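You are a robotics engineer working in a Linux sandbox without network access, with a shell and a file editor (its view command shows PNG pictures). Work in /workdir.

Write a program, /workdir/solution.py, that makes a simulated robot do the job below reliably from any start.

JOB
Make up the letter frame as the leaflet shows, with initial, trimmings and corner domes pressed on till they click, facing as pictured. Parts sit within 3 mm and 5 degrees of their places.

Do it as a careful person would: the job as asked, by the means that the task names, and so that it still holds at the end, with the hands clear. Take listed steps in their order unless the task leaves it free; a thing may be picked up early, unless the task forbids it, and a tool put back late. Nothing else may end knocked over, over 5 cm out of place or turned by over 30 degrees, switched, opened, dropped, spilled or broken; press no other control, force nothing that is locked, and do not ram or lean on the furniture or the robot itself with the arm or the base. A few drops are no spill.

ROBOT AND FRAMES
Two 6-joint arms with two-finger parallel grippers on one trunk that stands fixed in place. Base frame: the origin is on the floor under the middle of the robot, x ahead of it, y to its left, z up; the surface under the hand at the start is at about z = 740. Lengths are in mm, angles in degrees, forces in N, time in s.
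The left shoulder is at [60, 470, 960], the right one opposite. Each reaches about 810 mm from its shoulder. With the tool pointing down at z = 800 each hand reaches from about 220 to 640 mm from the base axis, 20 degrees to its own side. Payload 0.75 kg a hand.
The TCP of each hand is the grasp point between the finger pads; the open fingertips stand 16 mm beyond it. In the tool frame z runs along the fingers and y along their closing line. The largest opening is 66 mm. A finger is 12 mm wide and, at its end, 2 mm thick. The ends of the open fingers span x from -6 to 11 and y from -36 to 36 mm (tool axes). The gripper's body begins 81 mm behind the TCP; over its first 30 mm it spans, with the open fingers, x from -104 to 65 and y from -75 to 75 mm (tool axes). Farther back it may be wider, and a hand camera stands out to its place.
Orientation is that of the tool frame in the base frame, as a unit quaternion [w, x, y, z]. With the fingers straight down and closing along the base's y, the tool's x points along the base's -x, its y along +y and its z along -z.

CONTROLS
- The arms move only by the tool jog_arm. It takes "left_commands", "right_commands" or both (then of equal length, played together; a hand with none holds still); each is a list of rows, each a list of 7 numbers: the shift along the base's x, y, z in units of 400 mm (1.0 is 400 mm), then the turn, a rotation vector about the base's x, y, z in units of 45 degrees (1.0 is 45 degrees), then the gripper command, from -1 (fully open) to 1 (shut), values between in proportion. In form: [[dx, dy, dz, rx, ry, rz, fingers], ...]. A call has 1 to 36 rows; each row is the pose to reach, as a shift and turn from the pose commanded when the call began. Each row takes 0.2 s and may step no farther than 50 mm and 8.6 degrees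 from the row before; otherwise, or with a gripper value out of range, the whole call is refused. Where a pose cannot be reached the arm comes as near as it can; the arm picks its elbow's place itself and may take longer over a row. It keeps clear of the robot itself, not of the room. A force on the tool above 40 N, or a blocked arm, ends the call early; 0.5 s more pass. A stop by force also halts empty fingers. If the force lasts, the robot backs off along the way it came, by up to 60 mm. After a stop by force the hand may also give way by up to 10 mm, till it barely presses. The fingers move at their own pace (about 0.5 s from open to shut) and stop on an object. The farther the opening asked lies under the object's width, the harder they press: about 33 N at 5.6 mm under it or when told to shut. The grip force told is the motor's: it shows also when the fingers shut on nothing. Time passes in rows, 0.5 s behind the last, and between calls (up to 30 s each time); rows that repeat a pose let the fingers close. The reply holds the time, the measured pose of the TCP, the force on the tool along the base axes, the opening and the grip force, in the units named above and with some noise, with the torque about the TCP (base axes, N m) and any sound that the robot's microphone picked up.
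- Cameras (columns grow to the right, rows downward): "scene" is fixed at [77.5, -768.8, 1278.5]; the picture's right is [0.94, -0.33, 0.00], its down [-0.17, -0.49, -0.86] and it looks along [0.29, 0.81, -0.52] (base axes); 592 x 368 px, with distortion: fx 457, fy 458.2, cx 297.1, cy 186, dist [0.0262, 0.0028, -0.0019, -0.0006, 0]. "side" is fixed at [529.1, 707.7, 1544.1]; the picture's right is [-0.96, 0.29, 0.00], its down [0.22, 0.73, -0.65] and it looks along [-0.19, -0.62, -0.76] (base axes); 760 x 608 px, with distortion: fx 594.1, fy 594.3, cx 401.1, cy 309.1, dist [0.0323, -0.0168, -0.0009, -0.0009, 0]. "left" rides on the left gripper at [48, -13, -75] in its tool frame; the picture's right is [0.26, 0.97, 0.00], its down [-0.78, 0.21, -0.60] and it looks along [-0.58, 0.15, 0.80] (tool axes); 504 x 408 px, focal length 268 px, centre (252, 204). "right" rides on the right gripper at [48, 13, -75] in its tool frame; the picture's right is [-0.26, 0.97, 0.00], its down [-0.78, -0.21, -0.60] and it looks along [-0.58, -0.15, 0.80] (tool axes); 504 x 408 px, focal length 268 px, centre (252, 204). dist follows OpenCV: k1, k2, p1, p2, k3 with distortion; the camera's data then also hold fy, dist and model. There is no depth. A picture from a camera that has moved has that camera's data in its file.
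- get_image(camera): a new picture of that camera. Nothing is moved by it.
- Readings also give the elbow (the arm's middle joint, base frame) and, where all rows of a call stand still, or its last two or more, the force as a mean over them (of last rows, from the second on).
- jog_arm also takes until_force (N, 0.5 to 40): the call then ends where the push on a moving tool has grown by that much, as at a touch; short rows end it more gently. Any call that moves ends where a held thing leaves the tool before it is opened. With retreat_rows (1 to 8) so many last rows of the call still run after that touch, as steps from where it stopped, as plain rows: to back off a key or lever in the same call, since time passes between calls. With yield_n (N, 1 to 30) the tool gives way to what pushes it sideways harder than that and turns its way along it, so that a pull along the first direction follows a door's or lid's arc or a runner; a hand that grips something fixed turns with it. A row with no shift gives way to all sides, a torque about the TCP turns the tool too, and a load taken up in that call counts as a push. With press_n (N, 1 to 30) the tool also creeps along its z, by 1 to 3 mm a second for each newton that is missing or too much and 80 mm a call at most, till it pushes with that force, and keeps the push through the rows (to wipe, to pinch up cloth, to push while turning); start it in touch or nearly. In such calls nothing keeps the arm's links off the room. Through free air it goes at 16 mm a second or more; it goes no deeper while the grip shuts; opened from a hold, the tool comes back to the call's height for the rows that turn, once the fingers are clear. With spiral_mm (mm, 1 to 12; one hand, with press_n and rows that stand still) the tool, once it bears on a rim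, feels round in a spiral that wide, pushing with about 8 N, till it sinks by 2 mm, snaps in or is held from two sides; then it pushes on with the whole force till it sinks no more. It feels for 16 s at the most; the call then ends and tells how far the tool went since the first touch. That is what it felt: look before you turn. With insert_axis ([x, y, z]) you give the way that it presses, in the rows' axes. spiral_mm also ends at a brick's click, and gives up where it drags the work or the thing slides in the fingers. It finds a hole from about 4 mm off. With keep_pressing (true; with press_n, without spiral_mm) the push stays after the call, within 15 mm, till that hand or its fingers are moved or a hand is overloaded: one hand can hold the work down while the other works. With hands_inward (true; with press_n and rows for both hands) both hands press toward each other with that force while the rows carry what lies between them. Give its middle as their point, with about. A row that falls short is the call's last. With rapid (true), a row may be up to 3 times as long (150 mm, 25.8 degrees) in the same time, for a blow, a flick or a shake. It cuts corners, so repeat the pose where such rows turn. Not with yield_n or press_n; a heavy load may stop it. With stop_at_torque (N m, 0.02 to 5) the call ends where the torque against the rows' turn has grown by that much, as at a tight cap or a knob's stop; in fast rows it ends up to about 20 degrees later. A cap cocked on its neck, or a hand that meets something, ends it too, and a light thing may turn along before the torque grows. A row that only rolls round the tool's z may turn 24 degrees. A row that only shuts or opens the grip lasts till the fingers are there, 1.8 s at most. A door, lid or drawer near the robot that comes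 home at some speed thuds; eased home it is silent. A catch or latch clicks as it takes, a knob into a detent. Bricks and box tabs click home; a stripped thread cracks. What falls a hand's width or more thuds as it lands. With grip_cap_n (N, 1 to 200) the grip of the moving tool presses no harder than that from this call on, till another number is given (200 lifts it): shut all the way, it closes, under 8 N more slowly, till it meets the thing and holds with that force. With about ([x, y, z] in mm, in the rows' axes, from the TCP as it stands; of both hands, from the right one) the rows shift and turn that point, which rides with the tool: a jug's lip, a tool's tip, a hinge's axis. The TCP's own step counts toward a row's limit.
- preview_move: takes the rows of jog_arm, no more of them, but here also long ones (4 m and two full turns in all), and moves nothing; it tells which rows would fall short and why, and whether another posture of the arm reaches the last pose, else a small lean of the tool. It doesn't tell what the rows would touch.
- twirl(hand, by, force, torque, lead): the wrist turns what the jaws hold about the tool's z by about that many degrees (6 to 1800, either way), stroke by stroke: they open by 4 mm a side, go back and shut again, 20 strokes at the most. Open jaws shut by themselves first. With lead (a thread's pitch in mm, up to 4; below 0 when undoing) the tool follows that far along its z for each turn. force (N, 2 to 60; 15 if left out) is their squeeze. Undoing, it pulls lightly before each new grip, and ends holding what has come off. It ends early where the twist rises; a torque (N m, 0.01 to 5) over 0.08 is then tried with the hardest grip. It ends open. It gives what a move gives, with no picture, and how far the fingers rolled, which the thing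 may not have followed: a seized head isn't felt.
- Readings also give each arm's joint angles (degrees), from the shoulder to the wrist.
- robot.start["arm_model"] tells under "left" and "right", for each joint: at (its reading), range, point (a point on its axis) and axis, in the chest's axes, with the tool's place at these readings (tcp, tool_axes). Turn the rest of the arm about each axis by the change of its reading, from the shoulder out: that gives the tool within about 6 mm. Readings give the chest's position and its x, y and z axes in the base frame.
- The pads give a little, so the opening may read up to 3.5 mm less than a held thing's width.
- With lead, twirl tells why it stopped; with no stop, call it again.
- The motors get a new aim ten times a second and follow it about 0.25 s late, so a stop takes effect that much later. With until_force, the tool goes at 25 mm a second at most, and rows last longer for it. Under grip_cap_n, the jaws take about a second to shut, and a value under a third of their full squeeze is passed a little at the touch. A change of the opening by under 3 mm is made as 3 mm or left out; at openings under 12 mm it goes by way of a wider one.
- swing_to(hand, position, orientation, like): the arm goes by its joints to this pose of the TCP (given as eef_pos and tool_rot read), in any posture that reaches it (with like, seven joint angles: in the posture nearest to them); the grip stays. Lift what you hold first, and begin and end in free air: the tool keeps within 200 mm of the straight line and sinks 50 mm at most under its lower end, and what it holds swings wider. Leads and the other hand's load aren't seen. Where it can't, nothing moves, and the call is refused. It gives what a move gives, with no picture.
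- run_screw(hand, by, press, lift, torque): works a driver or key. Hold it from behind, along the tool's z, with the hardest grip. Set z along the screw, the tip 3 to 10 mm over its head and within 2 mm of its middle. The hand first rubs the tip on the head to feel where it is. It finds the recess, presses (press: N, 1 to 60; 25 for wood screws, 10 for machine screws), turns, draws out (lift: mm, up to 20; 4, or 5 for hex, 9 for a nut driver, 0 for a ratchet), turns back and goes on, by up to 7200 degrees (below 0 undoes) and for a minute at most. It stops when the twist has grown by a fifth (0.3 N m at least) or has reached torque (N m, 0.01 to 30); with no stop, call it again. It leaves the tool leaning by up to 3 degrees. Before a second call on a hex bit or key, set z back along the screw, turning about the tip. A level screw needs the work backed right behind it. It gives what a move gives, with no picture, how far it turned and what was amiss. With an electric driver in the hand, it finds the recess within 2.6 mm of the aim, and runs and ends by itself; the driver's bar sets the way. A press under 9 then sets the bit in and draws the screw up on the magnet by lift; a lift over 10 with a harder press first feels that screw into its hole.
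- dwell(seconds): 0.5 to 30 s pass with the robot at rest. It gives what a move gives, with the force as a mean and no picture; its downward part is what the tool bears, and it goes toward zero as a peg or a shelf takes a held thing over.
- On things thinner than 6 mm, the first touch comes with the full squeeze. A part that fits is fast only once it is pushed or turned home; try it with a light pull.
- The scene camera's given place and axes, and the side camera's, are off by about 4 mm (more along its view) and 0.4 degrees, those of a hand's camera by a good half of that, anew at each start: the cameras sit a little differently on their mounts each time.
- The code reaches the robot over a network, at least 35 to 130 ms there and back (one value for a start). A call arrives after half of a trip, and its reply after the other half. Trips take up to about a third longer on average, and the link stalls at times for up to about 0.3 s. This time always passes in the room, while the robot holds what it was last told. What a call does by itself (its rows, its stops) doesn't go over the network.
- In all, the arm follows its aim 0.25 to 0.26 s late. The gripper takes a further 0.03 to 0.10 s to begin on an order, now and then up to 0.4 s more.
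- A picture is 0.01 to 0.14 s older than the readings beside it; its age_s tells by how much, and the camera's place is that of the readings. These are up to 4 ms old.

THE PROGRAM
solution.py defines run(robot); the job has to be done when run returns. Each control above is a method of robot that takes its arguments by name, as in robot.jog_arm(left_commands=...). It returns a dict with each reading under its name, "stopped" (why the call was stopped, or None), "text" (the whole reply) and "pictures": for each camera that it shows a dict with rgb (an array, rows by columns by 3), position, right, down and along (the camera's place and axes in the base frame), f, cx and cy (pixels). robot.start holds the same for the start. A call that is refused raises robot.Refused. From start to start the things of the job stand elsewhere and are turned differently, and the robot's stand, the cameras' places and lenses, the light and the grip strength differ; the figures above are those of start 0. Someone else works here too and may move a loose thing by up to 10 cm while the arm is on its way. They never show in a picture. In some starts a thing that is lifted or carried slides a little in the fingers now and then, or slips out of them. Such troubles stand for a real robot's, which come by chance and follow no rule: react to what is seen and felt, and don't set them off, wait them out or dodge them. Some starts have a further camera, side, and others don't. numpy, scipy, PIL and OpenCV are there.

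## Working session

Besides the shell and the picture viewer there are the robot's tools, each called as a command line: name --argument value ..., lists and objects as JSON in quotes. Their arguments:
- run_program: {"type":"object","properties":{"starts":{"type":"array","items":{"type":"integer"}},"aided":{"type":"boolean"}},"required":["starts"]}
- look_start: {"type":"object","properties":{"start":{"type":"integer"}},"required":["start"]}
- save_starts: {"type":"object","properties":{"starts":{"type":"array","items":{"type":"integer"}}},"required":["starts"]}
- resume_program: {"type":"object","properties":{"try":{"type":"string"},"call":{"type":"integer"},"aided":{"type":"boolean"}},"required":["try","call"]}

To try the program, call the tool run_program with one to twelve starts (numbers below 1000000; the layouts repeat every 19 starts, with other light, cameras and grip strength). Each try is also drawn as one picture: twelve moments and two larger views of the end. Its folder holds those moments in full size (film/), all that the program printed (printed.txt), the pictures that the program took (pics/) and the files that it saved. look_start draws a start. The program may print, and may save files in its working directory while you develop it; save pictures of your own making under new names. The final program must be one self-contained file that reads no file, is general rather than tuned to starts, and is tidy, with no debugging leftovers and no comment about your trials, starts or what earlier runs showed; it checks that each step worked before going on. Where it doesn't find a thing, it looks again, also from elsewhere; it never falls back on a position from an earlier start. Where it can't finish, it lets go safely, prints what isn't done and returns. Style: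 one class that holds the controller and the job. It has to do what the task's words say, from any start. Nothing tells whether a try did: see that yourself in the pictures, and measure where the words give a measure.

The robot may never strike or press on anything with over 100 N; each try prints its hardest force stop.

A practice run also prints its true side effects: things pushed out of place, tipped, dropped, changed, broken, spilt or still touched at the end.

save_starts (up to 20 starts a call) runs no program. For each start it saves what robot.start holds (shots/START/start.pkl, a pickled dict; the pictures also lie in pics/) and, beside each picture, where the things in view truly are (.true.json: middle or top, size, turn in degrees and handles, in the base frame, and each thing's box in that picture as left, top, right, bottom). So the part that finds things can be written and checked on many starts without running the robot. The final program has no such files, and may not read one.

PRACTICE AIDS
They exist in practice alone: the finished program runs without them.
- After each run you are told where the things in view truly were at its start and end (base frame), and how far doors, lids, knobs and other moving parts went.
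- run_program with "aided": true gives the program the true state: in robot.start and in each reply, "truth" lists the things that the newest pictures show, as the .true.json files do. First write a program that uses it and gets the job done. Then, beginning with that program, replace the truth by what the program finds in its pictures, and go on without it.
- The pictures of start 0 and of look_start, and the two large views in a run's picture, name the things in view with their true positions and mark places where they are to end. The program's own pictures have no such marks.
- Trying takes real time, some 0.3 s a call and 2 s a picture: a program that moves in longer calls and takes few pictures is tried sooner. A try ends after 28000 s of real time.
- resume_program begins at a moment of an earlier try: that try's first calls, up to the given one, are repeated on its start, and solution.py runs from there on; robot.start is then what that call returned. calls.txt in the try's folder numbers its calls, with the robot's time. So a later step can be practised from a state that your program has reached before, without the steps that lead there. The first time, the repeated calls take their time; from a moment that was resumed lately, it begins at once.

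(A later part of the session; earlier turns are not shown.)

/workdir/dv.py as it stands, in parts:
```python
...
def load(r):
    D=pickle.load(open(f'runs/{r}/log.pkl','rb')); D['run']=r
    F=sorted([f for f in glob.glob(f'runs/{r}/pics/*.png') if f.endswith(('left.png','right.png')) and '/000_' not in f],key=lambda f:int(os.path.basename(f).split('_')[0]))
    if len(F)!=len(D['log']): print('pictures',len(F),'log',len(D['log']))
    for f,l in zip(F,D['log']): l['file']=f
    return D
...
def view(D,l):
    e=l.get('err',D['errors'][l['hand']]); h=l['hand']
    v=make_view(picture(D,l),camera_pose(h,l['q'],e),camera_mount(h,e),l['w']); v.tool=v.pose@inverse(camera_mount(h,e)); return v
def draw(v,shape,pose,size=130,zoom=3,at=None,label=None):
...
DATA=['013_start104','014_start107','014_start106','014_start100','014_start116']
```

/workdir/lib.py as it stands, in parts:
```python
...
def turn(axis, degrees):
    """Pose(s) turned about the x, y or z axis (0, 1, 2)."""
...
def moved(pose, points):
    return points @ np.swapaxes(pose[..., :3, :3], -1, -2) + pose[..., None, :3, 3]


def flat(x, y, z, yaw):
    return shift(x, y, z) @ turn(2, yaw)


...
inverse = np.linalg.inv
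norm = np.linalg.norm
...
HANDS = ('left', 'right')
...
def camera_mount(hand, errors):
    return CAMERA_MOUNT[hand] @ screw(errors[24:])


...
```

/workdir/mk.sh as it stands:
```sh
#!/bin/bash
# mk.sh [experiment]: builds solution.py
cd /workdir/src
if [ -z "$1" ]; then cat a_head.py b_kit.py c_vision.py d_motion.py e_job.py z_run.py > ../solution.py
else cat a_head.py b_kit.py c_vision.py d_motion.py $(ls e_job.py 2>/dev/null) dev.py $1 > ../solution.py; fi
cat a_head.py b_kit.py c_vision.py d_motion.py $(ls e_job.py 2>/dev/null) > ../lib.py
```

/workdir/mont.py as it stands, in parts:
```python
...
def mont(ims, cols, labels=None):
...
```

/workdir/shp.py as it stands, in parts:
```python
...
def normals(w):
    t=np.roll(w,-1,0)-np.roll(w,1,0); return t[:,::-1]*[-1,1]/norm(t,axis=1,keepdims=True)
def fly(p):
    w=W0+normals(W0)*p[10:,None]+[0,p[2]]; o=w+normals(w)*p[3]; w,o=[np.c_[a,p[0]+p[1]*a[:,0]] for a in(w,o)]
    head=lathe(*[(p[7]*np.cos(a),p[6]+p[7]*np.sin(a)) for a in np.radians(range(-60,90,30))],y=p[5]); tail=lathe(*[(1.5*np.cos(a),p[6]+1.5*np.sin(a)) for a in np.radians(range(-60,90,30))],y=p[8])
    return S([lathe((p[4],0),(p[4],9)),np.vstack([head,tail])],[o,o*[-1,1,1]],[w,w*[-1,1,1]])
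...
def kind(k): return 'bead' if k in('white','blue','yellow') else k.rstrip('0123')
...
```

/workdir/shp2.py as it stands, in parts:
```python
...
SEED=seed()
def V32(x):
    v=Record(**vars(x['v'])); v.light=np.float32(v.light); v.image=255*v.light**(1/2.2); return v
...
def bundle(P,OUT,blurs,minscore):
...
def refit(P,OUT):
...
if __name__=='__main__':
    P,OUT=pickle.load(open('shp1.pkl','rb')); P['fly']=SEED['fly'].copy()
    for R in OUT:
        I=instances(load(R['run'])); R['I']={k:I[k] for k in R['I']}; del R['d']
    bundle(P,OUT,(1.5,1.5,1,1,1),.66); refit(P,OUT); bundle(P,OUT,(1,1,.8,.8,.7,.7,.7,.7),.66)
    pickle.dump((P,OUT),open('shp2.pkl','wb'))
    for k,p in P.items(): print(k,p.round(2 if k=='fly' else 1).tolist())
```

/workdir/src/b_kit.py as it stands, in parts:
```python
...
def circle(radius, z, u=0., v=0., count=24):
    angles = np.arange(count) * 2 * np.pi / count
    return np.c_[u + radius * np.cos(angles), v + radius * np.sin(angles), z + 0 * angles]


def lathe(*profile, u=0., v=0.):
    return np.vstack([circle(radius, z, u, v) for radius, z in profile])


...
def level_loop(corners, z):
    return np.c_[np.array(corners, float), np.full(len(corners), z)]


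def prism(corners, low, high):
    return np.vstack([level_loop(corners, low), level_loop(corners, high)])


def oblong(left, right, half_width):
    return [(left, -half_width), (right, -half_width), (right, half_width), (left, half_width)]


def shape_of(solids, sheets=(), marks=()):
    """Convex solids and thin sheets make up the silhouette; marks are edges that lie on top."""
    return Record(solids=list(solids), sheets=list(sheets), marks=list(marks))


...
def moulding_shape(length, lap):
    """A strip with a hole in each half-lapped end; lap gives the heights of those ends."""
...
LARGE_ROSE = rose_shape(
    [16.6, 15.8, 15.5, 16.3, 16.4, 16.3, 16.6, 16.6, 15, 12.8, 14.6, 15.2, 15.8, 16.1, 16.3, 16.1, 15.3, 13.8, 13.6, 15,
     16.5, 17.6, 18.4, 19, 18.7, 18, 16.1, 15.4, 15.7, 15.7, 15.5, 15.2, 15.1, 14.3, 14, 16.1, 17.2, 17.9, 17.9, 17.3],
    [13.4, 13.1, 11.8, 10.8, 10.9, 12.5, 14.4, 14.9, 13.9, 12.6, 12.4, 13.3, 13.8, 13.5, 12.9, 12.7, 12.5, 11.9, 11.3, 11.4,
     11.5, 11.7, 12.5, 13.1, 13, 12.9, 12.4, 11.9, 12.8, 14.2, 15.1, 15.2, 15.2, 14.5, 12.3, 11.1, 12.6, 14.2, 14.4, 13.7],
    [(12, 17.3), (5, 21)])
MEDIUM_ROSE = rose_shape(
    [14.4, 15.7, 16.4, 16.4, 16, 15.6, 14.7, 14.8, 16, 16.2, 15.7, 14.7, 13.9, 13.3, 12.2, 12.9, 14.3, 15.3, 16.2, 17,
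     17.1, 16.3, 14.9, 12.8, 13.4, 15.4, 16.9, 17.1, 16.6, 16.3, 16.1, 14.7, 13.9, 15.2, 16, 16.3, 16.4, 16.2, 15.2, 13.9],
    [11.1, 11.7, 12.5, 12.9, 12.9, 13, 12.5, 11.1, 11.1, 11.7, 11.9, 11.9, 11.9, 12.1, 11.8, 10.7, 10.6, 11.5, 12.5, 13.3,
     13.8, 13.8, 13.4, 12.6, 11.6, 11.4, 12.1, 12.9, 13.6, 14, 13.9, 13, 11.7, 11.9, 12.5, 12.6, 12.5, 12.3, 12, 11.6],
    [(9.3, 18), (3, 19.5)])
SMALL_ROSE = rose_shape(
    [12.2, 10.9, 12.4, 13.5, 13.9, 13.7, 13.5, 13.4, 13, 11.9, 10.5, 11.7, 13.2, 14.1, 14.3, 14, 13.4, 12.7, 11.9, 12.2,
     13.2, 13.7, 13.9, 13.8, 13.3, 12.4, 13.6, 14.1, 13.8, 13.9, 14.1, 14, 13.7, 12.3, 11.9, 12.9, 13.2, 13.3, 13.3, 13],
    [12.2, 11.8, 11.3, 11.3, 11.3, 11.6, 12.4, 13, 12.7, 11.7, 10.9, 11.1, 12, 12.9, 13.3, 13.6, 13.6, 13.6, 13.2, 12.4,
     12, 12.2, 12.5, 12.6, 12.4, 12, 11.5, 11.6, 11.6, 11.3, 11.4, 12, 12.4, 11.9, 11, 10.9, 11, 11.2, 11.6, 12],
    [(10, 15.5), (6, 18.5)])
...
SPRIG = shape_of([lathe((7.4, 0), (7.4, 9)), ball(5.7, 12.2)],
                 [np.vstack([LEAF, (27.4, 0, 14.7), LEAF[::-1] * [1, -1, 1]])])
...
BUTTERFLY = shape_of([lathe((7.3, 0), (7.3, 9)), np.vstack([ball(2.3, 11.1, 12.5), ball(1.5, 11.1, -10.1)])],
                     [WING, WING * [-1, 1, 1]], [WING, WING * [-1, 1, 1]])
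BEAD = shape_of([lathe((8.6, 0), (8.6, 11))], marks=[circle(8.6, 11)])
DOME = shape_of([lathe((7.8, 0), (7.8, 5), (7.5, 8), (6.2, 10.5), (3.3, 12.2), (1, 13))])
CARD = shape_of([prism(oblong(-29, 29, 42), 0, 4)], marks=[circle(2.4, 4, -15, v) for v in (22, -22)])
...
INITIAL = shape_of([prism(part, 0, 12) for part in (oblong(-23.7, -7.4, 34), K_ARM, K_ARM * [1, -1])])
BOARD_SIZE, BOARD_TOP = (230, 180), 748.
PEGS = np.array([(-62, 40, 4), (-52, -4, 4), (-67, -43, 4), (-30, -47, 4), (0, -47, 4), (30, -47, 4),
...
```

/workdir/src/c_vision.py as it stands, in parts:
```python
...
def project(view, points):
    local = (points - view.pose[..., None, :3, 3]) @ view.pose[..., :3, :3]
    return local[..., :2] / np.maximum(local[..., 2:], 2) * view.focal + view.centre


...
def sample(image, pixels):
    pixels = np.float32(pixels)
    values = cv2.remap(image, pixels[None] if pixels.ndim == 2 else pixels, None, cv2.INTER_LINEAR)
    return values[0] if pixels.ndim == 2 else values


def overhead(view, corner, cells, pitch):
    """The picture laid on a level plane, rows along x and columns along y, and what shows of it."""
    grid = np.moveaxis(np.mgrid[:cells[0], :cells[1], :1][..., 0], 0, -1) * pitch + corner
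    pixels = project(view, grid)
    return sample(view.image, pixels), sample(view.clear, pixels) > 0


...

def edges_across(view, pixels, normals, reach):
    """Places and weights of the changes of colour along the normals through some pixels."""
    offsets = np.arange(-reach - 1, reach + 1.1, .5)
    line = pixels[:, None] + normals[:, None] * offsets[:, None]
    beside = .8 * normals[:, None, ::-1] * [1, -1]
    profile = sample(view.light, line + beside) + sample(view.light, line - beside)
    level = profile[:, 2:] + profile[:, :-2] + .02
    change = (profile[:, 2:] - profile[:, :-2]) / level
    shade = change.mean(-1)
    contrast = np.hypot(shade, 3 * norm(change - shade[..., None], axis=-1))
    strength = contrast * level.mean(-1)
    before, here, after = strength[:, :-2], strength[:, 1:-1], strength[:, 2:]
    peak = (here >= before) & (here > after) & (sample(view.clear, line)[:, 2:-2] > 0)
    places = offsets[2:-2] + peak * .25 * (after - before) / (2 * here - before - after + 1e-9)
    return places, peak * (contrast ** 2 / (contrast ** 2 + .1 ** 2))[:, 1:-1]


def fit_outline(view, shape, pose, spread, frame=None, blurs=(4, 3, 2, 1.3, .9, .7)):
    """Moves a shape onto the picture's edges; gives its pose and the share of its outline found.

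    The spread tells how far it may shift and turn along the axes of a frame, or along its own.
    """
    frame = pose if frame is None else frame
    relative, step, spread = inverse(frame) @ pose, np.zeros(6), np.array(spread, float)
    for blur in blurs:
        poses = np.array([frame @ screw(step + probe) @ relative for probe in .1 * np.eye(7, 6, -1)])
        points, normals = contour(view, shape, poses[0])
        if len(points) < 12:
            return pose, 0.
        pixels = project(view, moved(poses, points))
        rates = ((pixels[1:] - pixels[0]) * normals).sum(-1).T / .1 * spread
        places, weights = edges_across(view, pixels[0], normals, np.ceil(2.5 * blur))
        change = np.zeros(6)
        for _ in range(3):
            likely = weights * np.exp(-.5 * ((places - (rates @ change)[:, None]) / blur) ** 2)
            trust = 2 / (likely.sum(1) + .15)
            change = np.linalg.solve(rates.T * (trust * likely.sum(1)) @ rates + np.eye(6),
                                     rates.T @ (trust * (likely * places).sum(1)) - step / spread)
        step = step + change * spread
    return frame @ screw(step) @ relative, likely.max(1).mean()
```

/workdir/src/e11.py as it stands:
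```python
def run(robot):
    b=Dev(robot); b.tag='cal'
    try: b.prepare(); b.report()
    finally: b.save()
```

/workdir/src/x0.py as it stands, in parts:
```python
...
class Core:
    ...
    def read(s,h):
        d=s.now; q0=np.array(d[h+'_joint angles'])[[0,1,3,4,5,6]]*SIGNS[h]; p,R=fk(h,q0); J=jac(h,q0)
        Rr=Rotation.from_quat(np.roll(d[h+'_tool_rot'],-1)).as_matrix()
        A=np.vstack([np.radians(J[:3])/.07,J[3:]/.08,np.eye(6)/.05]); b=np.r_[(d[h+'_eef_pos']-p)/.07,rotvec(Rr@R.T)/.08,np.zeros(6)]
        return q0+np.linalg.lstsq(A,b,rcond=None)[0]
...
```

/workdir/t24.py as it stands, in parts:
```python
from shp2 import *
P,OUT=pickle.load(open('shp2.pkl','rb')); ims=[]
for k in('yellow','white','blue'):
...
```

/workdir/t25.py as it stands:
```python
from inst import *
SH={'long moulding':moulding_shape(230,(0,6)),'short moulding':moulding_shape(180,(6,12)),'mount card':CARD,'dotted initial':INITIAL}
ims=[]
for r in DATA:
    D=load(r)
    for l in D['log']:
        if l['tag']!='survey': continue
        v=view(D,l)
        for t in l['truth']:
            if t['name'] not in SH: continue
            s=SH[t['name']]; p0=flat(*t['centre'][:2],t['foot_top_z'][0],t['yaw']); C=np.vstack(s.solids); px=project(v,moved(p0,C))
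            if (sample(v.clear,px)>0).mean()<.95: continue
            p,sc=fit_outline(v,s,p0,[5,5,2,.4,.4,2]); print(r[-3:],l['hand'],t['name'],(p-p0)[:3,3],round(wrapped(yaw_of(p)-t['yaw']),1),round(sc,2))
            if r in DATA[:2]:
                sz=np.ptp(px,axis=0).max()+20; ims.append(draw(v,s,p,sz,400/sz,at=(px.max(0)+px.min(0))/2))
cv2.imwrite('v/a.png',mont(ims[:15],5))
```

View /workdir/v/a.png

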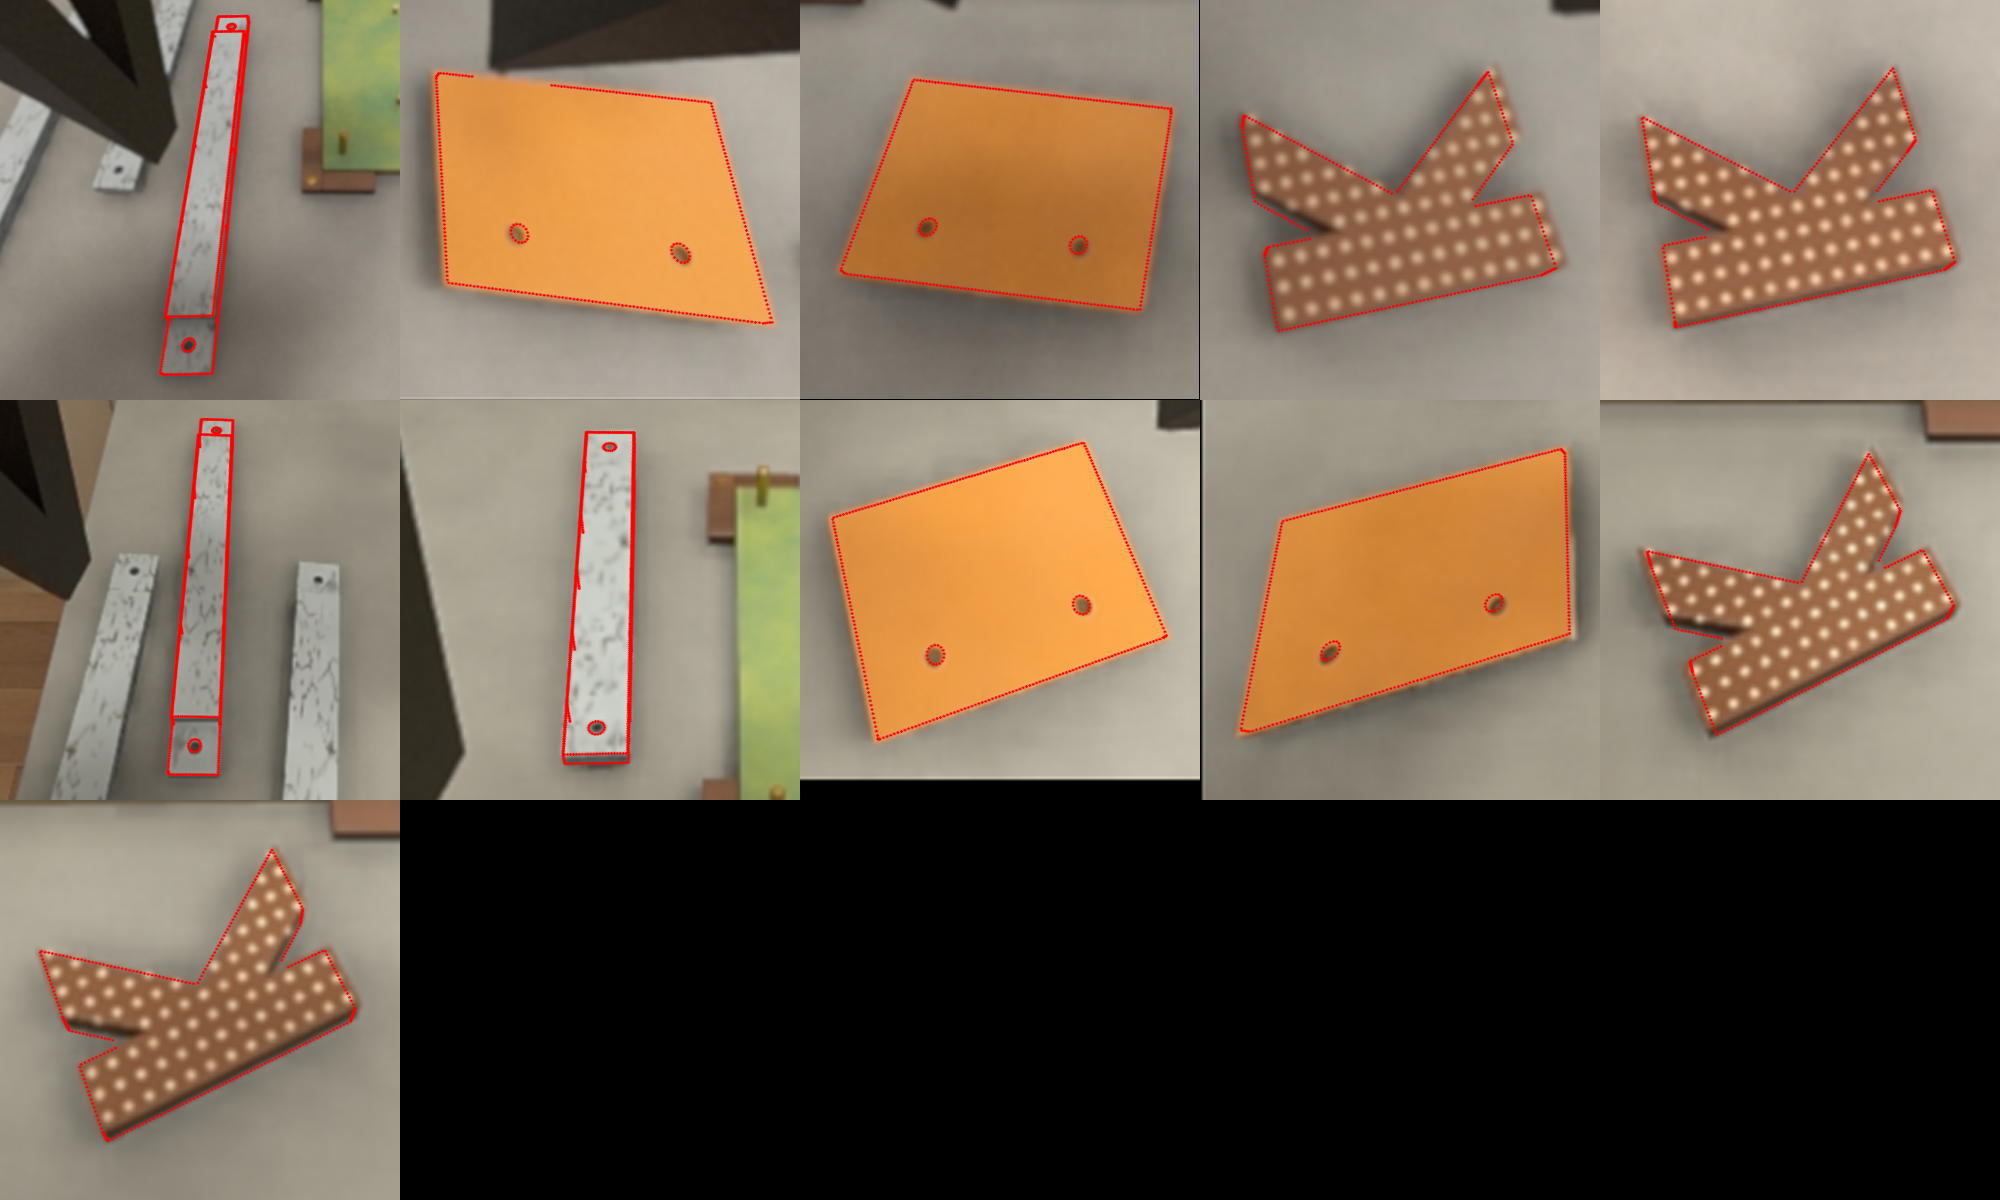

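```bash
cd /workdir; python - <<'EOF'
p='src/c_vision.py'; s=open(p).read()
a=s.index('    level = profile[:, 2:]'); b=s.index('    before, here, after')
s=s[:a]+'''    change = profile[:, 2:] - profile[:, :-2]
    strength = colour_change(change / (profile.mean(1, keepdims=True) + .01))
    contrast = colour_change(change / (profile[:, 2:] + profile[:, :-2] + .02))
'''+s[b:]
s=s.replace('''def edges_across(''','''def colour_change(ratios):
    """Size of a relative change, in which hue counts for more than shade."""
    shade = ratios.mean(-1)
    return np.hypot(shade, 3 * norm(ratios - shade[..., None], axis=-1))


def edges_across(''')
s=s.replace("trust = 2 / (likely.sum(1) + .15)","trust = 3 / (1 + len(points) / 100) / (likely.sum(1) + .15)")
open(p,'w').write(s)
s=open('shp2.py').read()
s=s.replace("P,OUT=pickle.load(open('shp1.pkl','rb')); P['fly']=SEED['fly'].copy()","P,OUT=pickle.load(open('shp2.pkl','rb'))").replace("bundle(P,OUT,(1.5,1.5,1,1,1),.66); refit(P,OUT); bundle(P,OUT,(1,1,.8,.8,.7,.7,.7,.7),.66)","bundle(P,OUT,(1,1,1),.66); refit(P,OUT); bundle(P,OUT,(1,.8,.8,.7,.7,.7),.66)").replace("open('shp2.pkl','wb')","open('shp3.pkl','wb')")
open('shp2.py','w').write(s)
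s=open('shp.py').read()
s=s.replace("o=w+normals(w)*p[3]","o=w")
open('shp.py','w').write(s)
EOF
./mk.sh e11.py; python t25.py; python shp2.py | tail -8 | cut -c1-700
```

```text
104 left long moulding [ 3.57 -1.55 -1.4 ] -0.2 0.61
104 left mount card [ 1.22 -3.07 -3.17] -0.5 0.83
104 left mount card [ 2.42 -0.53 -2.52] -0.2 0.87
104 left dotted initial [ 0.76 -1.29 -1.44] -0.5 0.71
104 right dotted initial [ 1.35 -0.03 -2.4 ] -0.3 0.78
107 left long moulding [ 3.16  0.63 -3.09] 0.1 0.76
107 left short moulding [ 3.88  1.43 -3.12] 0.0 0.72
107 left mount card [ 2.53 -0.26 -1.47] 0.2 0.88
107 left mount card [ 3.91  3.33 -5.13] 0.5 0.84
107 left dotted initial [ 4.4  -0.9  -7.43] 0.5 0.75
107 right dotted initial [ 2.05  0.53 -0.98] -0.2 0.81
106 left long moulding [ 5.44 -2.22 -3.4 ] -0.5 0.79
106 left short moulding [ 6.94 -2.91 -3.24] -0.9 0.71
106 left long moulding [ 4.74 -3.   -2.39] -0.5 0.76
106 left mount card [ 4.13  1.17 -3.39] 0.3 0.8
106 left dotted initial [ 1.2  -0.55 -0.51] -0.0 0.82
106 right dotted initial [ 2.87 -2.17 -0.85] 0.2 0.8
100 left short moulding [-0.51  7.76 -1.67] 0.6 0.72
100 left short moulding [-0.65  7.79 -1.11] 0.5 0.7
100 left long moulding [ 1.36  5.45 -0.96] 0.7 0.69
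100 left dotted initial [ 3.42  1.37 -1.14] 0.5 0.77
100 right dotted initial [ 2.56  2.96 -0.35] 0.6 0.69
116 left long moulding [-2.26 -2.36 -0.39] -0.2 0.71
116 left mount card [-2.83 -1.73 -4.71] -0.4 0.87
116 left dotted initial [-2.63 -2.61 -8.22] -1.2 0.63
116 right dotted initial [-4.2  -1.51 -7.16] -1.4 0.6
0.7 {'large': [0.69, 0.4], 'medium': [0.79, 0.32], 'small': [0.72, 0.38], 'bead': [0.72, 0.39], 'dome': [0.9, 0.22], 'sprig': [0.78, 0.33], 'fly': [0.68, 0.47]}
large [16.7, 15.8, 15.5, 16.3, 16.4, 16.3, 16.6, 16.6, 14.9, 12.4, 14.6, 15.2, 15.8, 16.1, 16.2, 16.0, 15.3, 13.7, 13.4, 14.9, 16.4, 17.5, 18.3, 18.9, 18.7, 17.9, 16.1, 15.3, 15.7, 15.7, 15.5, 15.2, 15.1, 14.4, 11.6, 16.1, 17.3, 18.0, 18.0, 17.4, 13.4, 13.2, 11.9, 10.9, 11.0, 12.6, 14.5, 15.0, 13.9, 12.7, 12.5, 13.4, 13.8, 13.5, 13.0, 12.9, 12.6, 12.0, 11.4, 11.4, 11.5, 11.7, 12.5, 13.2, 13.1, 13.0, 12.5, 11.9, 12.8, 14.2, 15.1, 15.3, 15.2, 14.9, 12.9, 11.2, 12.6, 14.2, 14.4, 13.8, 12.6, 17.1, 3.0, 20.5, -0.8, -0.4, 7.5, 8.0]
medium [14.3, 15.6, 16.3, 16.4, 16.0, 15.5, 14.7, 14.8, 15.9, 16.2, 15.7, 14.7, 13.9, 13.3, 12.3, 12.9, 14.3, 15.3, 16.3, 17.1, 17.1, 16.2, 14.8, 12.7, 13.4, 15.5, 16.9, 17.0, 16.5, 16.2, 15.9, 14.5, 13.8, 15.1, 15.8, 16.1, 16.3, 16.0, 15.1, 13.8, 11.1, 11.6, 12.4, 12.9, 12.9, 13.0, 12.6, 11.2, 11.1, 11.7, 12.0, 11.9, 11.9, 12.2, 11.9, 10.8, 10.6, 11.6, 12.6, 13.4, 13.9, 13.9, 13.4, 12.6, 11.6, 11.5, 12.1, 13.0, 13.6, 14.0, 13.9, 13.0, 11.7, 11.9, 12.5, 12.6, 12.5, 12.3, 12.0, 11.6, 9.2, 18.0, 3.0, 19.5, -0.6, 0.6, 7.5, 8.0]
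small [12.1, 10.7, 12.3, 13.4, 13.7, 13.6, 13.3, 13.3, 12.8, 11.7, 10.4, 11.4, 12.9, 14.0, 14.2, 13.9, 13.4, 12.7, 11.9, 12.2, 13.2, 13.7, 13.9, 13.8, 13.3, 12.4, 13.6, 14.1, 13.8, 13.8, 14.0, 14.0, 13.6, 12.0, 11.9, 12.7, 13.1, 13.2, 13.2, 12.8, 12.2, 11.8, 11.3, 11.2, 11.2, 11.5, 12.3, 13.0, 12.7, 11.6, 10.9, 11.1, 12.0, 12.8, 13.3, 13.5, 13.5, 13.5, 13.3, 12.5, 12.0, 12.1, 12.4, 12.5, 12.4, 11.9, 11.5, 11.6, 11.5, 11.3, 11.4, 12.0, 12.4, 11.8, 10.9, 10.8, 10.9, 11.1, 11.5, 12.0, 10.4, 14.9, 6.3, 18.2, -0.7, 0.3, 7.6, 8.0]
bead [8.8, 10.9, 8.7]
dome [8.0, 8.0, 8.0, 7.0, 4.1, 13.0]
sprig [7.4, 5.7, 12.2, 2.1, 5.0, 9.4, 5.6, 12.0, 10.2, 10.2, 15.1, 11.0, 16.7, 16.5, 11.9, 21.8, 17.0, 12.6, 19.5, 10.6, 11.6, 16.5, 5.5, 11.4, 20.0, 4.3, 13.3, 27.3, 0.0, 14.8]
fly [9.9, 0.3, -0.1, 1.3, 7.31, 13.09, 11.03, 2.31, -9.76, 0.0, -1.09, 1.26, 0.9, 0.78, 0.2, 0.16, -0.23, -0.14, -0.01, -0.6, -0.57, 0.25, 0.09, 0.85, 1.74, 0.91, -0.56, -0.5, 0.08, -0.87]
```

```bash
cd /workdir; python - <<'EOF'
p='src/b_kit.py'; s=open(p).read()
s=s.replace("lathe((7.8, 0), (7.8, 5), (7.5, 8), (6.2, 10.5), (3.3, 12.2), (1, 13))","lathe((8, 0), (8, 8), (7, 10.5), (4.1, 12.2), (1, 13))").replace("lathe((8.6, 0), (8.6, 11))], marks=[circle(8.6, 11)]","lathe((8.7, 0), (8.7, 11))], marks=[circle(8.7, 11)]")
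open(p,'w').write(s)
EOF
./mk.sh e11.py; cat > t26.py <<'EOF'
from shp2 import *
P,OUT=pickle.load(open('shp3.pkl','rb'))
def feat(c,w): L=np.log((c+4)/(w+4)); return np.c_[L[:,0]-L[:,1],L[:,2]-L[:,1],L[:,1]]
def show(k,F): F=np.vstack(F); print(f'   {k:15s}',np.median(F,0),' p10',np.percentile(F,10,axis=0),' p90',np.percentile(F,90,axis=0))
def disc(r0,r1,z): return np.vstack([circle(r,z) for r in np.linspace(r0,r1,4)])
SP=dict(large=disc(3,12,14),medium=disc(3,12,14),small=disc(3,10,13),white=disc(5,7.5,11),blue=disc(5,7.5,11),yellow=disc(5,7.5,11),dome=disc(1,6,9),sprig=np.array([(u,v,11.5) for u in(10,13,15) for v in(-12,-9,-3,3,9,12)]),fly=np.array([(s*u,v,9.8+.32*u) for s in(1,-1) for u,v in((6,4),(9,6),(12,8),(10,10),(7,-5),(9,-6))]),tray=disc(27,30,0))
BIG={'long moulding':np.array([(u,v,12) for u in range(-70,71,5) for v in(-4,0,4)]),'mount card':disc(5,20,4),'dotted initial':np.array([(u,v,12) for u in(-19,-16,-13) for v in range(-28,29,2)])}; BIG['short moulding']=BIG['long moulding']
A={}
for R in OUT:
    D=load(R['run']); W={}
    for h in HANDS:
        C=[]; ring=moved(D['board'],np.array([(u,v,-8) for u in range(-80,81,10) for v in(-112,105)]+[(u,v,-8) for u in(-130,130) for v in range(-50,51,10)]))
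        for l in D['log']:
            if l['tag']=='cal' and l['hand']==h:
                v=view(D,l); px=project(v,ring); C.append(sample(v.image,px)[sample(v.clear,px)>0])
        W[h]=np.median(np.vstack(C),0)
    print(R['run'],W); F={}
    for x in R['V']:
        if x['score']<.7: continue
        v=V32(x)
        for k in x['ks']:
            for kk in (k.rstrip('0123'),'tray'):
                px=project(v,moved(x['W']@R['I'][k],SP[kk])); F.setdefault(kk,[]).append(feat(sample(v.image,px)[sample(v.clear,px)>0],W['right']))
    for l in D['log']:
        if l['tag']=='survey':
            v=view(D,l)
            for t in l['truth']:
                if t['name'] in BIG:
                    px=project(v,moved(flat(*t['centre'][:2],t['foot_top_z'][0],t['yaw']),BIG[t['name']])); F.setdefault(t['name'].split()[1],[]).append(feat(sample(v.image,px)[sample(v.clear,px)>0],W[l['hand']]))
            px=project(v,moved(D['board'],np.array([(u,v,0) for u in range(-90,91,10) for v in(-70,20,70)]))); F.setdefault('board',[]).append(feat(sample(v.image,px)[sample(v.clear,px)>0],W[l['hand']]))
            if l['hand']=='left':
                px=project(v,moved(D['board'],np.array([(u,v,-8) for u in range(-400,-140,10) for v in range(-200,100,10)]))); F.setdefault('table',[]).append(feat(sample(v.image,px)[sample(v.clear,px)>0],W[l['hand']]))
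    for k in F: A.setdefault(k,[]).append(np.vstack(F[k]))
for k,a in A.items():
    show(k,a); print('                   by run',*[np.median(x,0) for x in a])
EOF
python t26.py
```

```text
013_start104 {'left': array([143.93, 140.54, 121.79], dtype=float32), 'right': array([160.97, 155.4 , 132.29], dtype=float32)}
014_start107 {'left': array([158.31, 154.76, 129.8 ], dtype=float32), 'right': array([155.3 , 152.37, 128.24], dtype=float32)}
014_start106 {'left': array([160.21, 164.49, 139.86], dtype=float32), 'right': array([163.73, 168.34, 149.41], dtype=float32)}
014_start100 {'left': array([150.45, 152.63, 131.91], dtype=float32), 'right': array([143.14, 135.93, 115.04], dtype=float32)}
014_start116 {'left': array([170.45, 166.21, 137.23], dtype=float32), 'right': array([160.73, 153.64, 130.95], dtype=float32)}
   white           [0.06 0.03 0.29]  p10 [0.02 0.01 0.  ]  p90 [0.09 0.08 0.44]
                   by run [0.07 0.04 0.33] [0.05 0.03 0.35] [0.08 0.03 0.19] [0.07 0.02 0.26] [0.06 0.03 0.25]
   tray            [ 0.11  0.14 -0.69]  p10 [ 0.09  0.1  -0.97]  p90 [ 0.13  0.16 -0.42]
                   by run [ 0.11  0.15 -0.68] [ 0.1   0.13 -0.64] [ 0.1   0.15 -0.72] [ 0.1   0.13 -0.71] [ 0.11  0.13 -0.68]
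   dome            [ 0.29 -0.76 -0.18]  p10 [ 0.02 -1.04 -0.81]  p90 [ 0.41 -0.22  0.44]
                   by run [ 0.29 -0.75 -0.13] [ 0.29 -0.78 -0.15] [ 0.31 -0.77 -0.26] [ 0.29 -0.79 -0.15] [ 0.27 -0.7  -0.16]
   sprig           [-0.21 -0.55 -0.24]  p10 [-0.24 -0.6  -0.52]  p90 [-0.19 -0.51  0.06]
                   by run [-0.21 -0.54 -0.33] [-0.22 -0.56 -0.15] [-0.21 -0.54 -0.23] [-0.22 -0.57 -0.32] [-0.21 -0.56 -0.27]
   fly             [ 0.58 -0.84 -0.43]  p10 [ 0.47 -0.99 -0.71]  p90 [ 0.63 -0.46 -0.12]
                   by run [ 0.57 -0.77 -0.38] [ 0.57 -0.88 -0.44] [ 0.58 -0.83 -0.4 ] [ 0.58 -0.87 -0.48] [ 0.57 -0.83 -0.42]
   large           [ 0.14 -0.2  -0.18]  p10 [ 0.09 -0.37 -0.58]  p90 [ 0.23 -0.1   0.14]
                   by run [ 0.16 -0.19 -0.21] [ 0.13 -0.2  -0.16] [ 0.14 -0.19 -0.19] [ 0.14 -0.22 -0.18] [ 0.14 -0.2  -0.17]
   blue            [-0.22  0.29 -0.01]  p10 [-0.25  0.24 -0.29]  p90 [-0.13  0.31  0.27]
                   by run [-0.22  0.3   0.05] [-0.23  0.29  0.02] [-0.21  0.28 -0.15] [-0.24  0.29  0.01] [-0.19  0.28  0.05]
   yellow          [ 0.26 -0.83  0.12]  p10 [ 0.13 -1.13 -0.17]  p90 [ 0.29 -0.42  0.3 ]
                   by run [ 0.23 -0.78  0.15] [ 0.24 -0.83  0.2 ] [ 0.27 -0.72  0.01] [ 0.26 -0.95  0.11] [ 0.24 -0.7   0.06]
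   medium          [ 0.46  0.13 -0.53]  p10 [ 0.32  0.09 -1.16]  p90 [ 0.71  0.18 -0.14]
                   by run [ 0.47  0.14 -0.56] [ 0.45  0.11 -0.5 ] [ 0.45  0.14 -0.54] [ 0.47  0.12 -0.58] [ 0.44  0.12 -0.5 ]
   small           [-0.41 -0.   -0.6 ]  p10 [-0.65 -0.06 -1.16]  p90 [-0.31  0.03 -0.19]
                   by run [-0.4   0.01 -0.62] [-0.42 -0.01 -0.6 ] [-0.41  0.01 -0.61] [-0.41 -0.01 -0.64] [-0.39 -0.01 -0.53]
   moulding        [-0.02  0.12  0.1 ]  p10 [-0.03  0.1  -0.14]  p90 [0.   0.15 0.23]
                   by run [-0.03  0.11  0.14] [-0.03  0.11  0.02] [0.   0.15 0.08] [-0.01  0.12  0.09] [-0.03  0.11  0.13]
   card            [ 0.48 -0.78 -0.08]  p10 [ 0.44 -0.84 -0.32]  p90 [ 0.53 -0.69  0.04]
                   by run [ 0.48 -0.78 -0.03] [ 0.49 -0.81 -0.08] [ 0.49 -0.7  -0.07] [ 0.51 -0.77 -0.1 ] [ 0.46 -0.78 -0.1 ]
   initial         [ 0.4  -0.23 -0.47]  p10 [ 0.25 -0.29 -0.7 ]  p90 [ 0.46 -0.12 -0.07]
                   by run [ 0.42 -0.23 -0.55] [ 0.4  -0.26 -0.41] [ 0.37 -0.17 -0.4 ] [ 0.42 -0.23 -0.49] [ 0.39 -0.25 -0.52]
   board           [-0.13 -0.44  0.08]  p10 [-0.18 -0.51 -0.02]  p90 [-0.1  -0.37  0.15]
                   by run [-0.14 -0.45  0.07] [-0.14 -0.45  0.11] [-0.12 -0.4   0.11] [-0.14 -0.45  0.03] [-0.14 -0.45  0.04]
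   table           [ 0.03  0.06 -0.15]  p10 [-0.02  0.04 -0.46]  p90 [0.06 0.12 0.1 ]
                   by run [ 0.03  0.05 -0.15] [ 0.03  0.05 -0.17] [ 0.05  0.1  -0.14] [ 0.05  0.06 -0.19] [ 0.03  0.05 -0.09]
```

```bash
cd /workdir; python - <<'EOF'
p='src/b_kit.py'; s=open(p).read()
a=s.index('BOARD_SIZE, BOARD_TOP')
s=s[:a]+'''LETTERS = {'k': [[(-2.1, 5.6), (-2.1, -4.8)], [(.5, -.9), (2.9, -4.8)], [(-1, -1.8), (2.5, 1.9)]],
           'a': [[(2.1, -3.4), (1.8, 3.4), (.7, 4.1), (-2.1, 3.9)], [(-.7, -3.8), (-2.6, -3.4), (-3, -1.3), (-1.8, .3)]],
           'y': [[(-1.8, 4.8), (0, -1.1)], [(2.9, 4.4), (-1.1, -4.1), (-3.4, -4.6)]]}


def kind_of(name, shape, tint, leeway, grips, **traits):
    """A sort of part. A grip is a spot (u, v), its width, its headings and its tilts.

    The tint is its colour against the board's green, within a leeway. It looks the same after a
    turn by its period, is gripped with the fingertips so far over its underside (clearance), with
    at most this squeeze, and is pressed at its crown. The pegs that take it stand so high.
    """
    corners = np.vstack(shape.solids + shape.sheets)
    usual = dict(period=360, clearance=2., squeeze=200, clicks=True, peg=7, letter=None, leans=[0],
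                 crown=(0, 0, corners[:, 2].max()), size=2 * norm(corners[:, :2], axis=1).max())
    return Record(name=name, shape=shape, corners=corners, tint=np.array(tint), leeway=np.array(leeway),
                  grips=grips, **{**usual, **traits})


ALL_ROUND, TILTS = range(0, 360, 10), range(-25, 61, 5)


def round_kind(name, shape, width, tint, leeway, **traits):
    return kind_of(name, shape, tint, leeway, [((0, 0), width, ALL_ROUND, TILTS)], **traits)


def moulding_kind(name, length, lap):
    grips = [((u, 0), 22, (0, 180), TILTS) for u in np.linspace(-.3, .3, 7) * length]
    return kind_of(name, moulding_shape(length, lap), (.115, .57, .03), (.035, .045, .4), grips,
                   period=180, clicks=False, peg=19 - lap[0], leans=range(-24, 25, 4))


KINDS = {kind.name: kind for kind in [
    kind_of('card', CARD, (.615, -.335, -.15), (.08, .15, .35),
            [((0, v), 58, (90, 270), TILTS) for v in (-15, 0, 15)],
            clearance=-1., squeeze=12, clicks=False, peg=11),
    kind_of('initial', INITIAL, (.53, .215, -.54), (.12, .1, .35),
            [((-12.6, 0), 22, (90, 270), TILTS)], crown=(-15, 0, 12)),
    moulding_kind('long moulding', 230, (0, 6)),
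    moulding_kind('short moulding', 180, (6, 12)),
    kind_of('butterfly', BUTTERFLY, (.71, -.39, -.5), (.1, .25, .35), [((0, 1.5), 26, (0, 180), TILTS)],
            crown=(0, 0, 13)),
    kind_of('leaf sprig', SPRIG, (-.075, -.105, -.31), (.05, .08, .3), [((-2, 0), 14, [0], range(15, 61, 5))]),
    round_kind('small rose', SMALL_ROSE, 22, (-.28, .445, -.67), (.15, .08, .5)),
    round_kind('medium rose', MEDIUM_ROSE, 24.5, (.6, .575, -.6), (.17, .08, .5)),
    round_kind('large rose', LARGE_ROSE, 27, (.28, .24, -.25), (.07, .12, .4)),
    round_kind('blue bead', BEAD, 17, (-.085, .735, -.08), (.08, .08, .35), letter='y'),
    round_kind('white bead', BEAD, 17, (.2, .475, .22), (.06, .08, .25), letter='a'),
    round_kind('yellow bead', BEAD, 17, (.39, -.4, .1), (.1, .3, .25), letter='k'),
    round_kind('corner dome', DOME, 15.5, (.43, -.33, -.3), (.12, .3, .5), period=0)]}

# The leaflet's steps: each part's place (u, v, height, turn) on the board.
STEPS = [('card', 0, 18, 0, 0), ('initial', 0, 18, 4, 0),
         ('yellow bead', -30, -47, 0, 0), ('white bead', 0, -47, 0, 0), ('blue bead', 30, -47, 0, 0),
         ('large rose', 67, 43, 0, 0), ('small rose', 50, 8, 0, 0), ('medium rose', 74, -19, 0, 0),
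         ('small rose', -52, -4, 0, 0), ('large rose', -67, -43, 0, 0),
         ('butterfly', -62, 40, 0, 0), ('leaf sprig', 59, -50, 0, 0),
         ('long moulding', 0, 79, 0, 0), ('long moulding', 0, -79, 0, 0),
         ('short moulding', -104, 0, 0, 90), ('short moulding', 104, 0, 0, 90),
         *[('corner dome', u, v, 12, 0) for v in (79, -79) for u in (-104, 104)]]
TABLE_TOP, TRAY_FLOOR, BOARD_TOP, RISER_TOP = 740., 744., 748., 750.
BOARD_SIZE = (230, 180)
PEGS = np.array([(u, v, 4) for _, u, v, _, _ in STEPS[2:12]] + [(-15, 40, 5.9), (-15, -4, 5.9)])    # their middles
PINS = [(u, v) for _, u, v, _, _ in STEPS[-4:]]
TRAY = kind_of('tray', shape_of([prism(oblong(-112, 112, 122), 0, 0)]), (.245, .585, -.76), (.05, .06, .35), [],
               period=180)
CARRY_HEIGHT = 44    # over the board; clears everything that lies on the table
MAP_CORNER, MAP_SIZE = np.array([150., -700.]), np.array([640, 1400])
'''
open(p,'w').write(s)
p='src/c_vision.py'; s=open(p).read()
s+='''

def tints_of(image, green):
    """Red and blue against green, and brightness, each set against the board's colour."""
    return (np.log(image + 4) - np.log(green + 4)) @ np.array([[1, 0, 0], [-1, -1, 1], [0, 1, 0]])


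def likeness(tints, kind):
    return np.exp(-.5 * (((tints - kind.tint) / kind.leeway) ** 2).sum(-1))


def mosaic(views, corner, cells, pitch):
    """Tints of the table from above, each cell from the view that shows it best."""
    best, tints = np.zeros(cells), np.full((*cells, 3), 9.)
    grid = np.moveaxis(np.mgrid[:cells[0], :cells[1]], 0, -1) * pitch + corner
    for view in views:
        image, shown = overhead(view, np.r_[corner, BOARD_TOP + 6], cells, pitch)
        height = view.pose[2, 3] - BOARD_TOP
        quality = shown * height / (height ** 2 + ((grid - view.pose[:2, 3]) ** 2).sum(-1))
        tints[quality > best] = tints_of(image, view.green)[quality > best]
        best = np.maximum(best, quality)
    return Record(tints=tints, corner=corner, pitch=pitch, free=np.ones(cells, np.float32))


def paint(chart, corner, pitch, shape, pose, value=None):
    """Draws a shape from above on a chart of the table, with a value or else with its height."""
    pieces = [moved(pose, piece) for piece in shape.solids + shape.sheets]
    for number in np.argsort([piece[:, 2].max() for piece in pieces]):
        cells = np.int32(16 * (pieces[number][:, 1::-1] - corner[::-1]) / pitch)
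        outline = cv2.convexHull(cells) if number < len(shape.solids) else cells
        cv2.fillPoly(chart, [outline], pieces[number][:, 2].max() if value is None else value, shift=4)


def best_match(chart, kind):
    """Where a patch of a kind's colour and outline stands out most: its score, x, y and yaw."""
    like = np.float32(likeness(chart.tints, kind)) * chart.free
    half, best = int((kind.size / 2 + 12) / chart.pitch), (-1, 0, 0, 0)
    all_round = kind.grips and kind.grips[0][2] is ALL_ROUND
    for yaw in [0] if all_round else np.arange(0, kind.period, min(20, 600 / kind.size)):
        inside = np.zeros((2 * half + 1,) * 2, np.uint8)
        paint(inside, np.full(2, -half * chart.pitch), chart.pitch, kind.shape, turn(2, yaw), 1)
        distance = cv2.distanceTransform(1 - inside, cv2.DIST_L2, 3) * chart.pitch
        ring = (distance > 3) & (distance < 10)
        scores = cv2.filter2D(like, -1, inside / inside.sum() - ring / ring.sum(), borderType=cv2.BORDER_CONSTANT)
        cell = np.unravel_index(scores.argmax(), scores.shape)
        best = max(best, (scores[cell], *(chart.corner + chart.pitch * np.array(cell)), yaw))
    return best


def read_letter(view, kind, pose):
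    """Turns a bead's pose so that its letter lies on the darkest strokes; also gives their depth."""
    strokes = np.vstack([np.linspace(start, end, int(2 * norm(np.subtract(end, start))) + 1)
                         for stroke in LETTERS[kind.letter] for start, end in zip(stroke, stroke[1:])])
    poses = pose @ turn(2, np.arange(360))
    shades = np.log(sample(view.image, project(view, moved(poses, level_loop(strokes, 11)))).sum(-1) + 12).mean(1)
    return poses[shades.argmin()], np.median(shades) - shades.min()


def measure(view, kind, pose, doubt=4.):
    """Fits a lying part whose place is known roughly and whose facing may be unknown."""
    spread = [doubt, doubt, 1.5, .4, .4, 12]
    turns = {'card': [0, 180]}.get(kind.name, range(0, 360, 18) if 'rose' in kind.name else [0])
    pose, score = max((fit_outline(view, kind.shape, pose @ turn(2, yaw), spread) for yaw in turns),
                      key=lambda fit: fit[1])
    if kind.letter:
        pose, depth = read_letter(view, kind, pose)
        score *= min(1, depth / .12)
    return pose, score
'''
open(p,'w').write(s)
s=open('dv.py').read()
s=s.replace("v.tool=v.pose@inverse(camera_mount(h,e)); return v","v.tool=v.pose@inverse(camera_mount(h,e)); v.green=l.get('green',D.get('green',{}).get(h)); return v")
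s+='''
def greens(D):
    D['green']={}; P=moved(D['board'],level_loop(list(product(range(-90,91,15),range(-70,71,14))),0))
    for h in HANDS:
        C=[]
        for l in D['log']:
            if l['tag']=='cal' and l['hand']==h:
                v=view(D,l); px=project(v,P); C.append(sample(v.image,px)[sample(v.clear,px)>0])
        D['green'][h]=np.median(np.vstack(C),0)
'''
open('dv.py','w').write(s)
EOF
./mk.sh e11.py; cat > t27.py <<'EOF'
from inst import *
ims=[]
for r in DATA:
    D=load(r); greens(D); V=[view(D,l) for l in D['log'] if l['tag']=='survey']; t=time.time()
    ch=mosaic(V,MAP_CORNER,tuple(MAP_SIZE//2),2.); im=np.uint8(np.clip(np.exp(ch.tints[...,2:]+ch.tints[...,[1,2,0]]*[1,0,1])*D['green']['left'][::-1]*(ch.tints[...,2:]<8),0,255)); o=''
    for k in [TRAY]+list(KINDS.values()):
        n=max(1,sum(s[0]==k.name for s in STEPS)); o+=f'\n  {k.name}:'
        for i in range(n+1):
            sc,x,y,yaw=best_match(ch,k); o+=f' {"|" if i==n else ""} {sc:.2f} ({x:.0f},{y:.0f},{yaw:.0f})'
            if i<n:
                m=np.zeros_like(ch.free); paint(m,ch.corner,2.,k.shape,flat(x,y,0,yaw),1); cv2.drawContours(im,cv2.findContours(np.uint8(m),0,1)[0],-1,(0,0,255))
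                if k is not TRAY: ch.free*=1-cv2.dilate(m,np.ones((5,5)))
            if k is TRAY: break
    print(r,round(time.time()-t,1),o if r in DATA[1:3] else ''.join(ln for ln in o.split('\n') if 'dome' in ln or 'yellow' in ln or 'mould' in ln)); ims.append(im[::-1,::-1][30:,40:-60])
cv2.imwrite('v/a.png',cv2.resize(mont(ims[:4],2),None,fx=1.6,fy=1.6))
EOF
python t27.py
```

```text
Traceback (most recent call last):
  File "/workdir/t27.py", line 11, in <module>
    m=np.zeros_like(ch.free); paint(m,ch.corner,2.,k.shape,flat(x,y,0,yaw),1); cv2.drawContours(im,cv2.findContours(np.uint8(m),0,1)[0],-1,(0,0,255))
                                                                               ~~~~~~~~~~~~~~~~^^^^^^^^^^^^^^^^^^^^^^^^^^^^^^^^^^^^^^^^^^^^^^^^^^^^^^
cv2.error: OpenCV(4.12.0) :-1: error: (-5:Bad argument) in function 'drawContours'
> Overload resolution failed:
>  - Layout of the output array image is incompatible with cv::Mat
>  - Expected Ptr<cv::UMat> for argument 'image'
```

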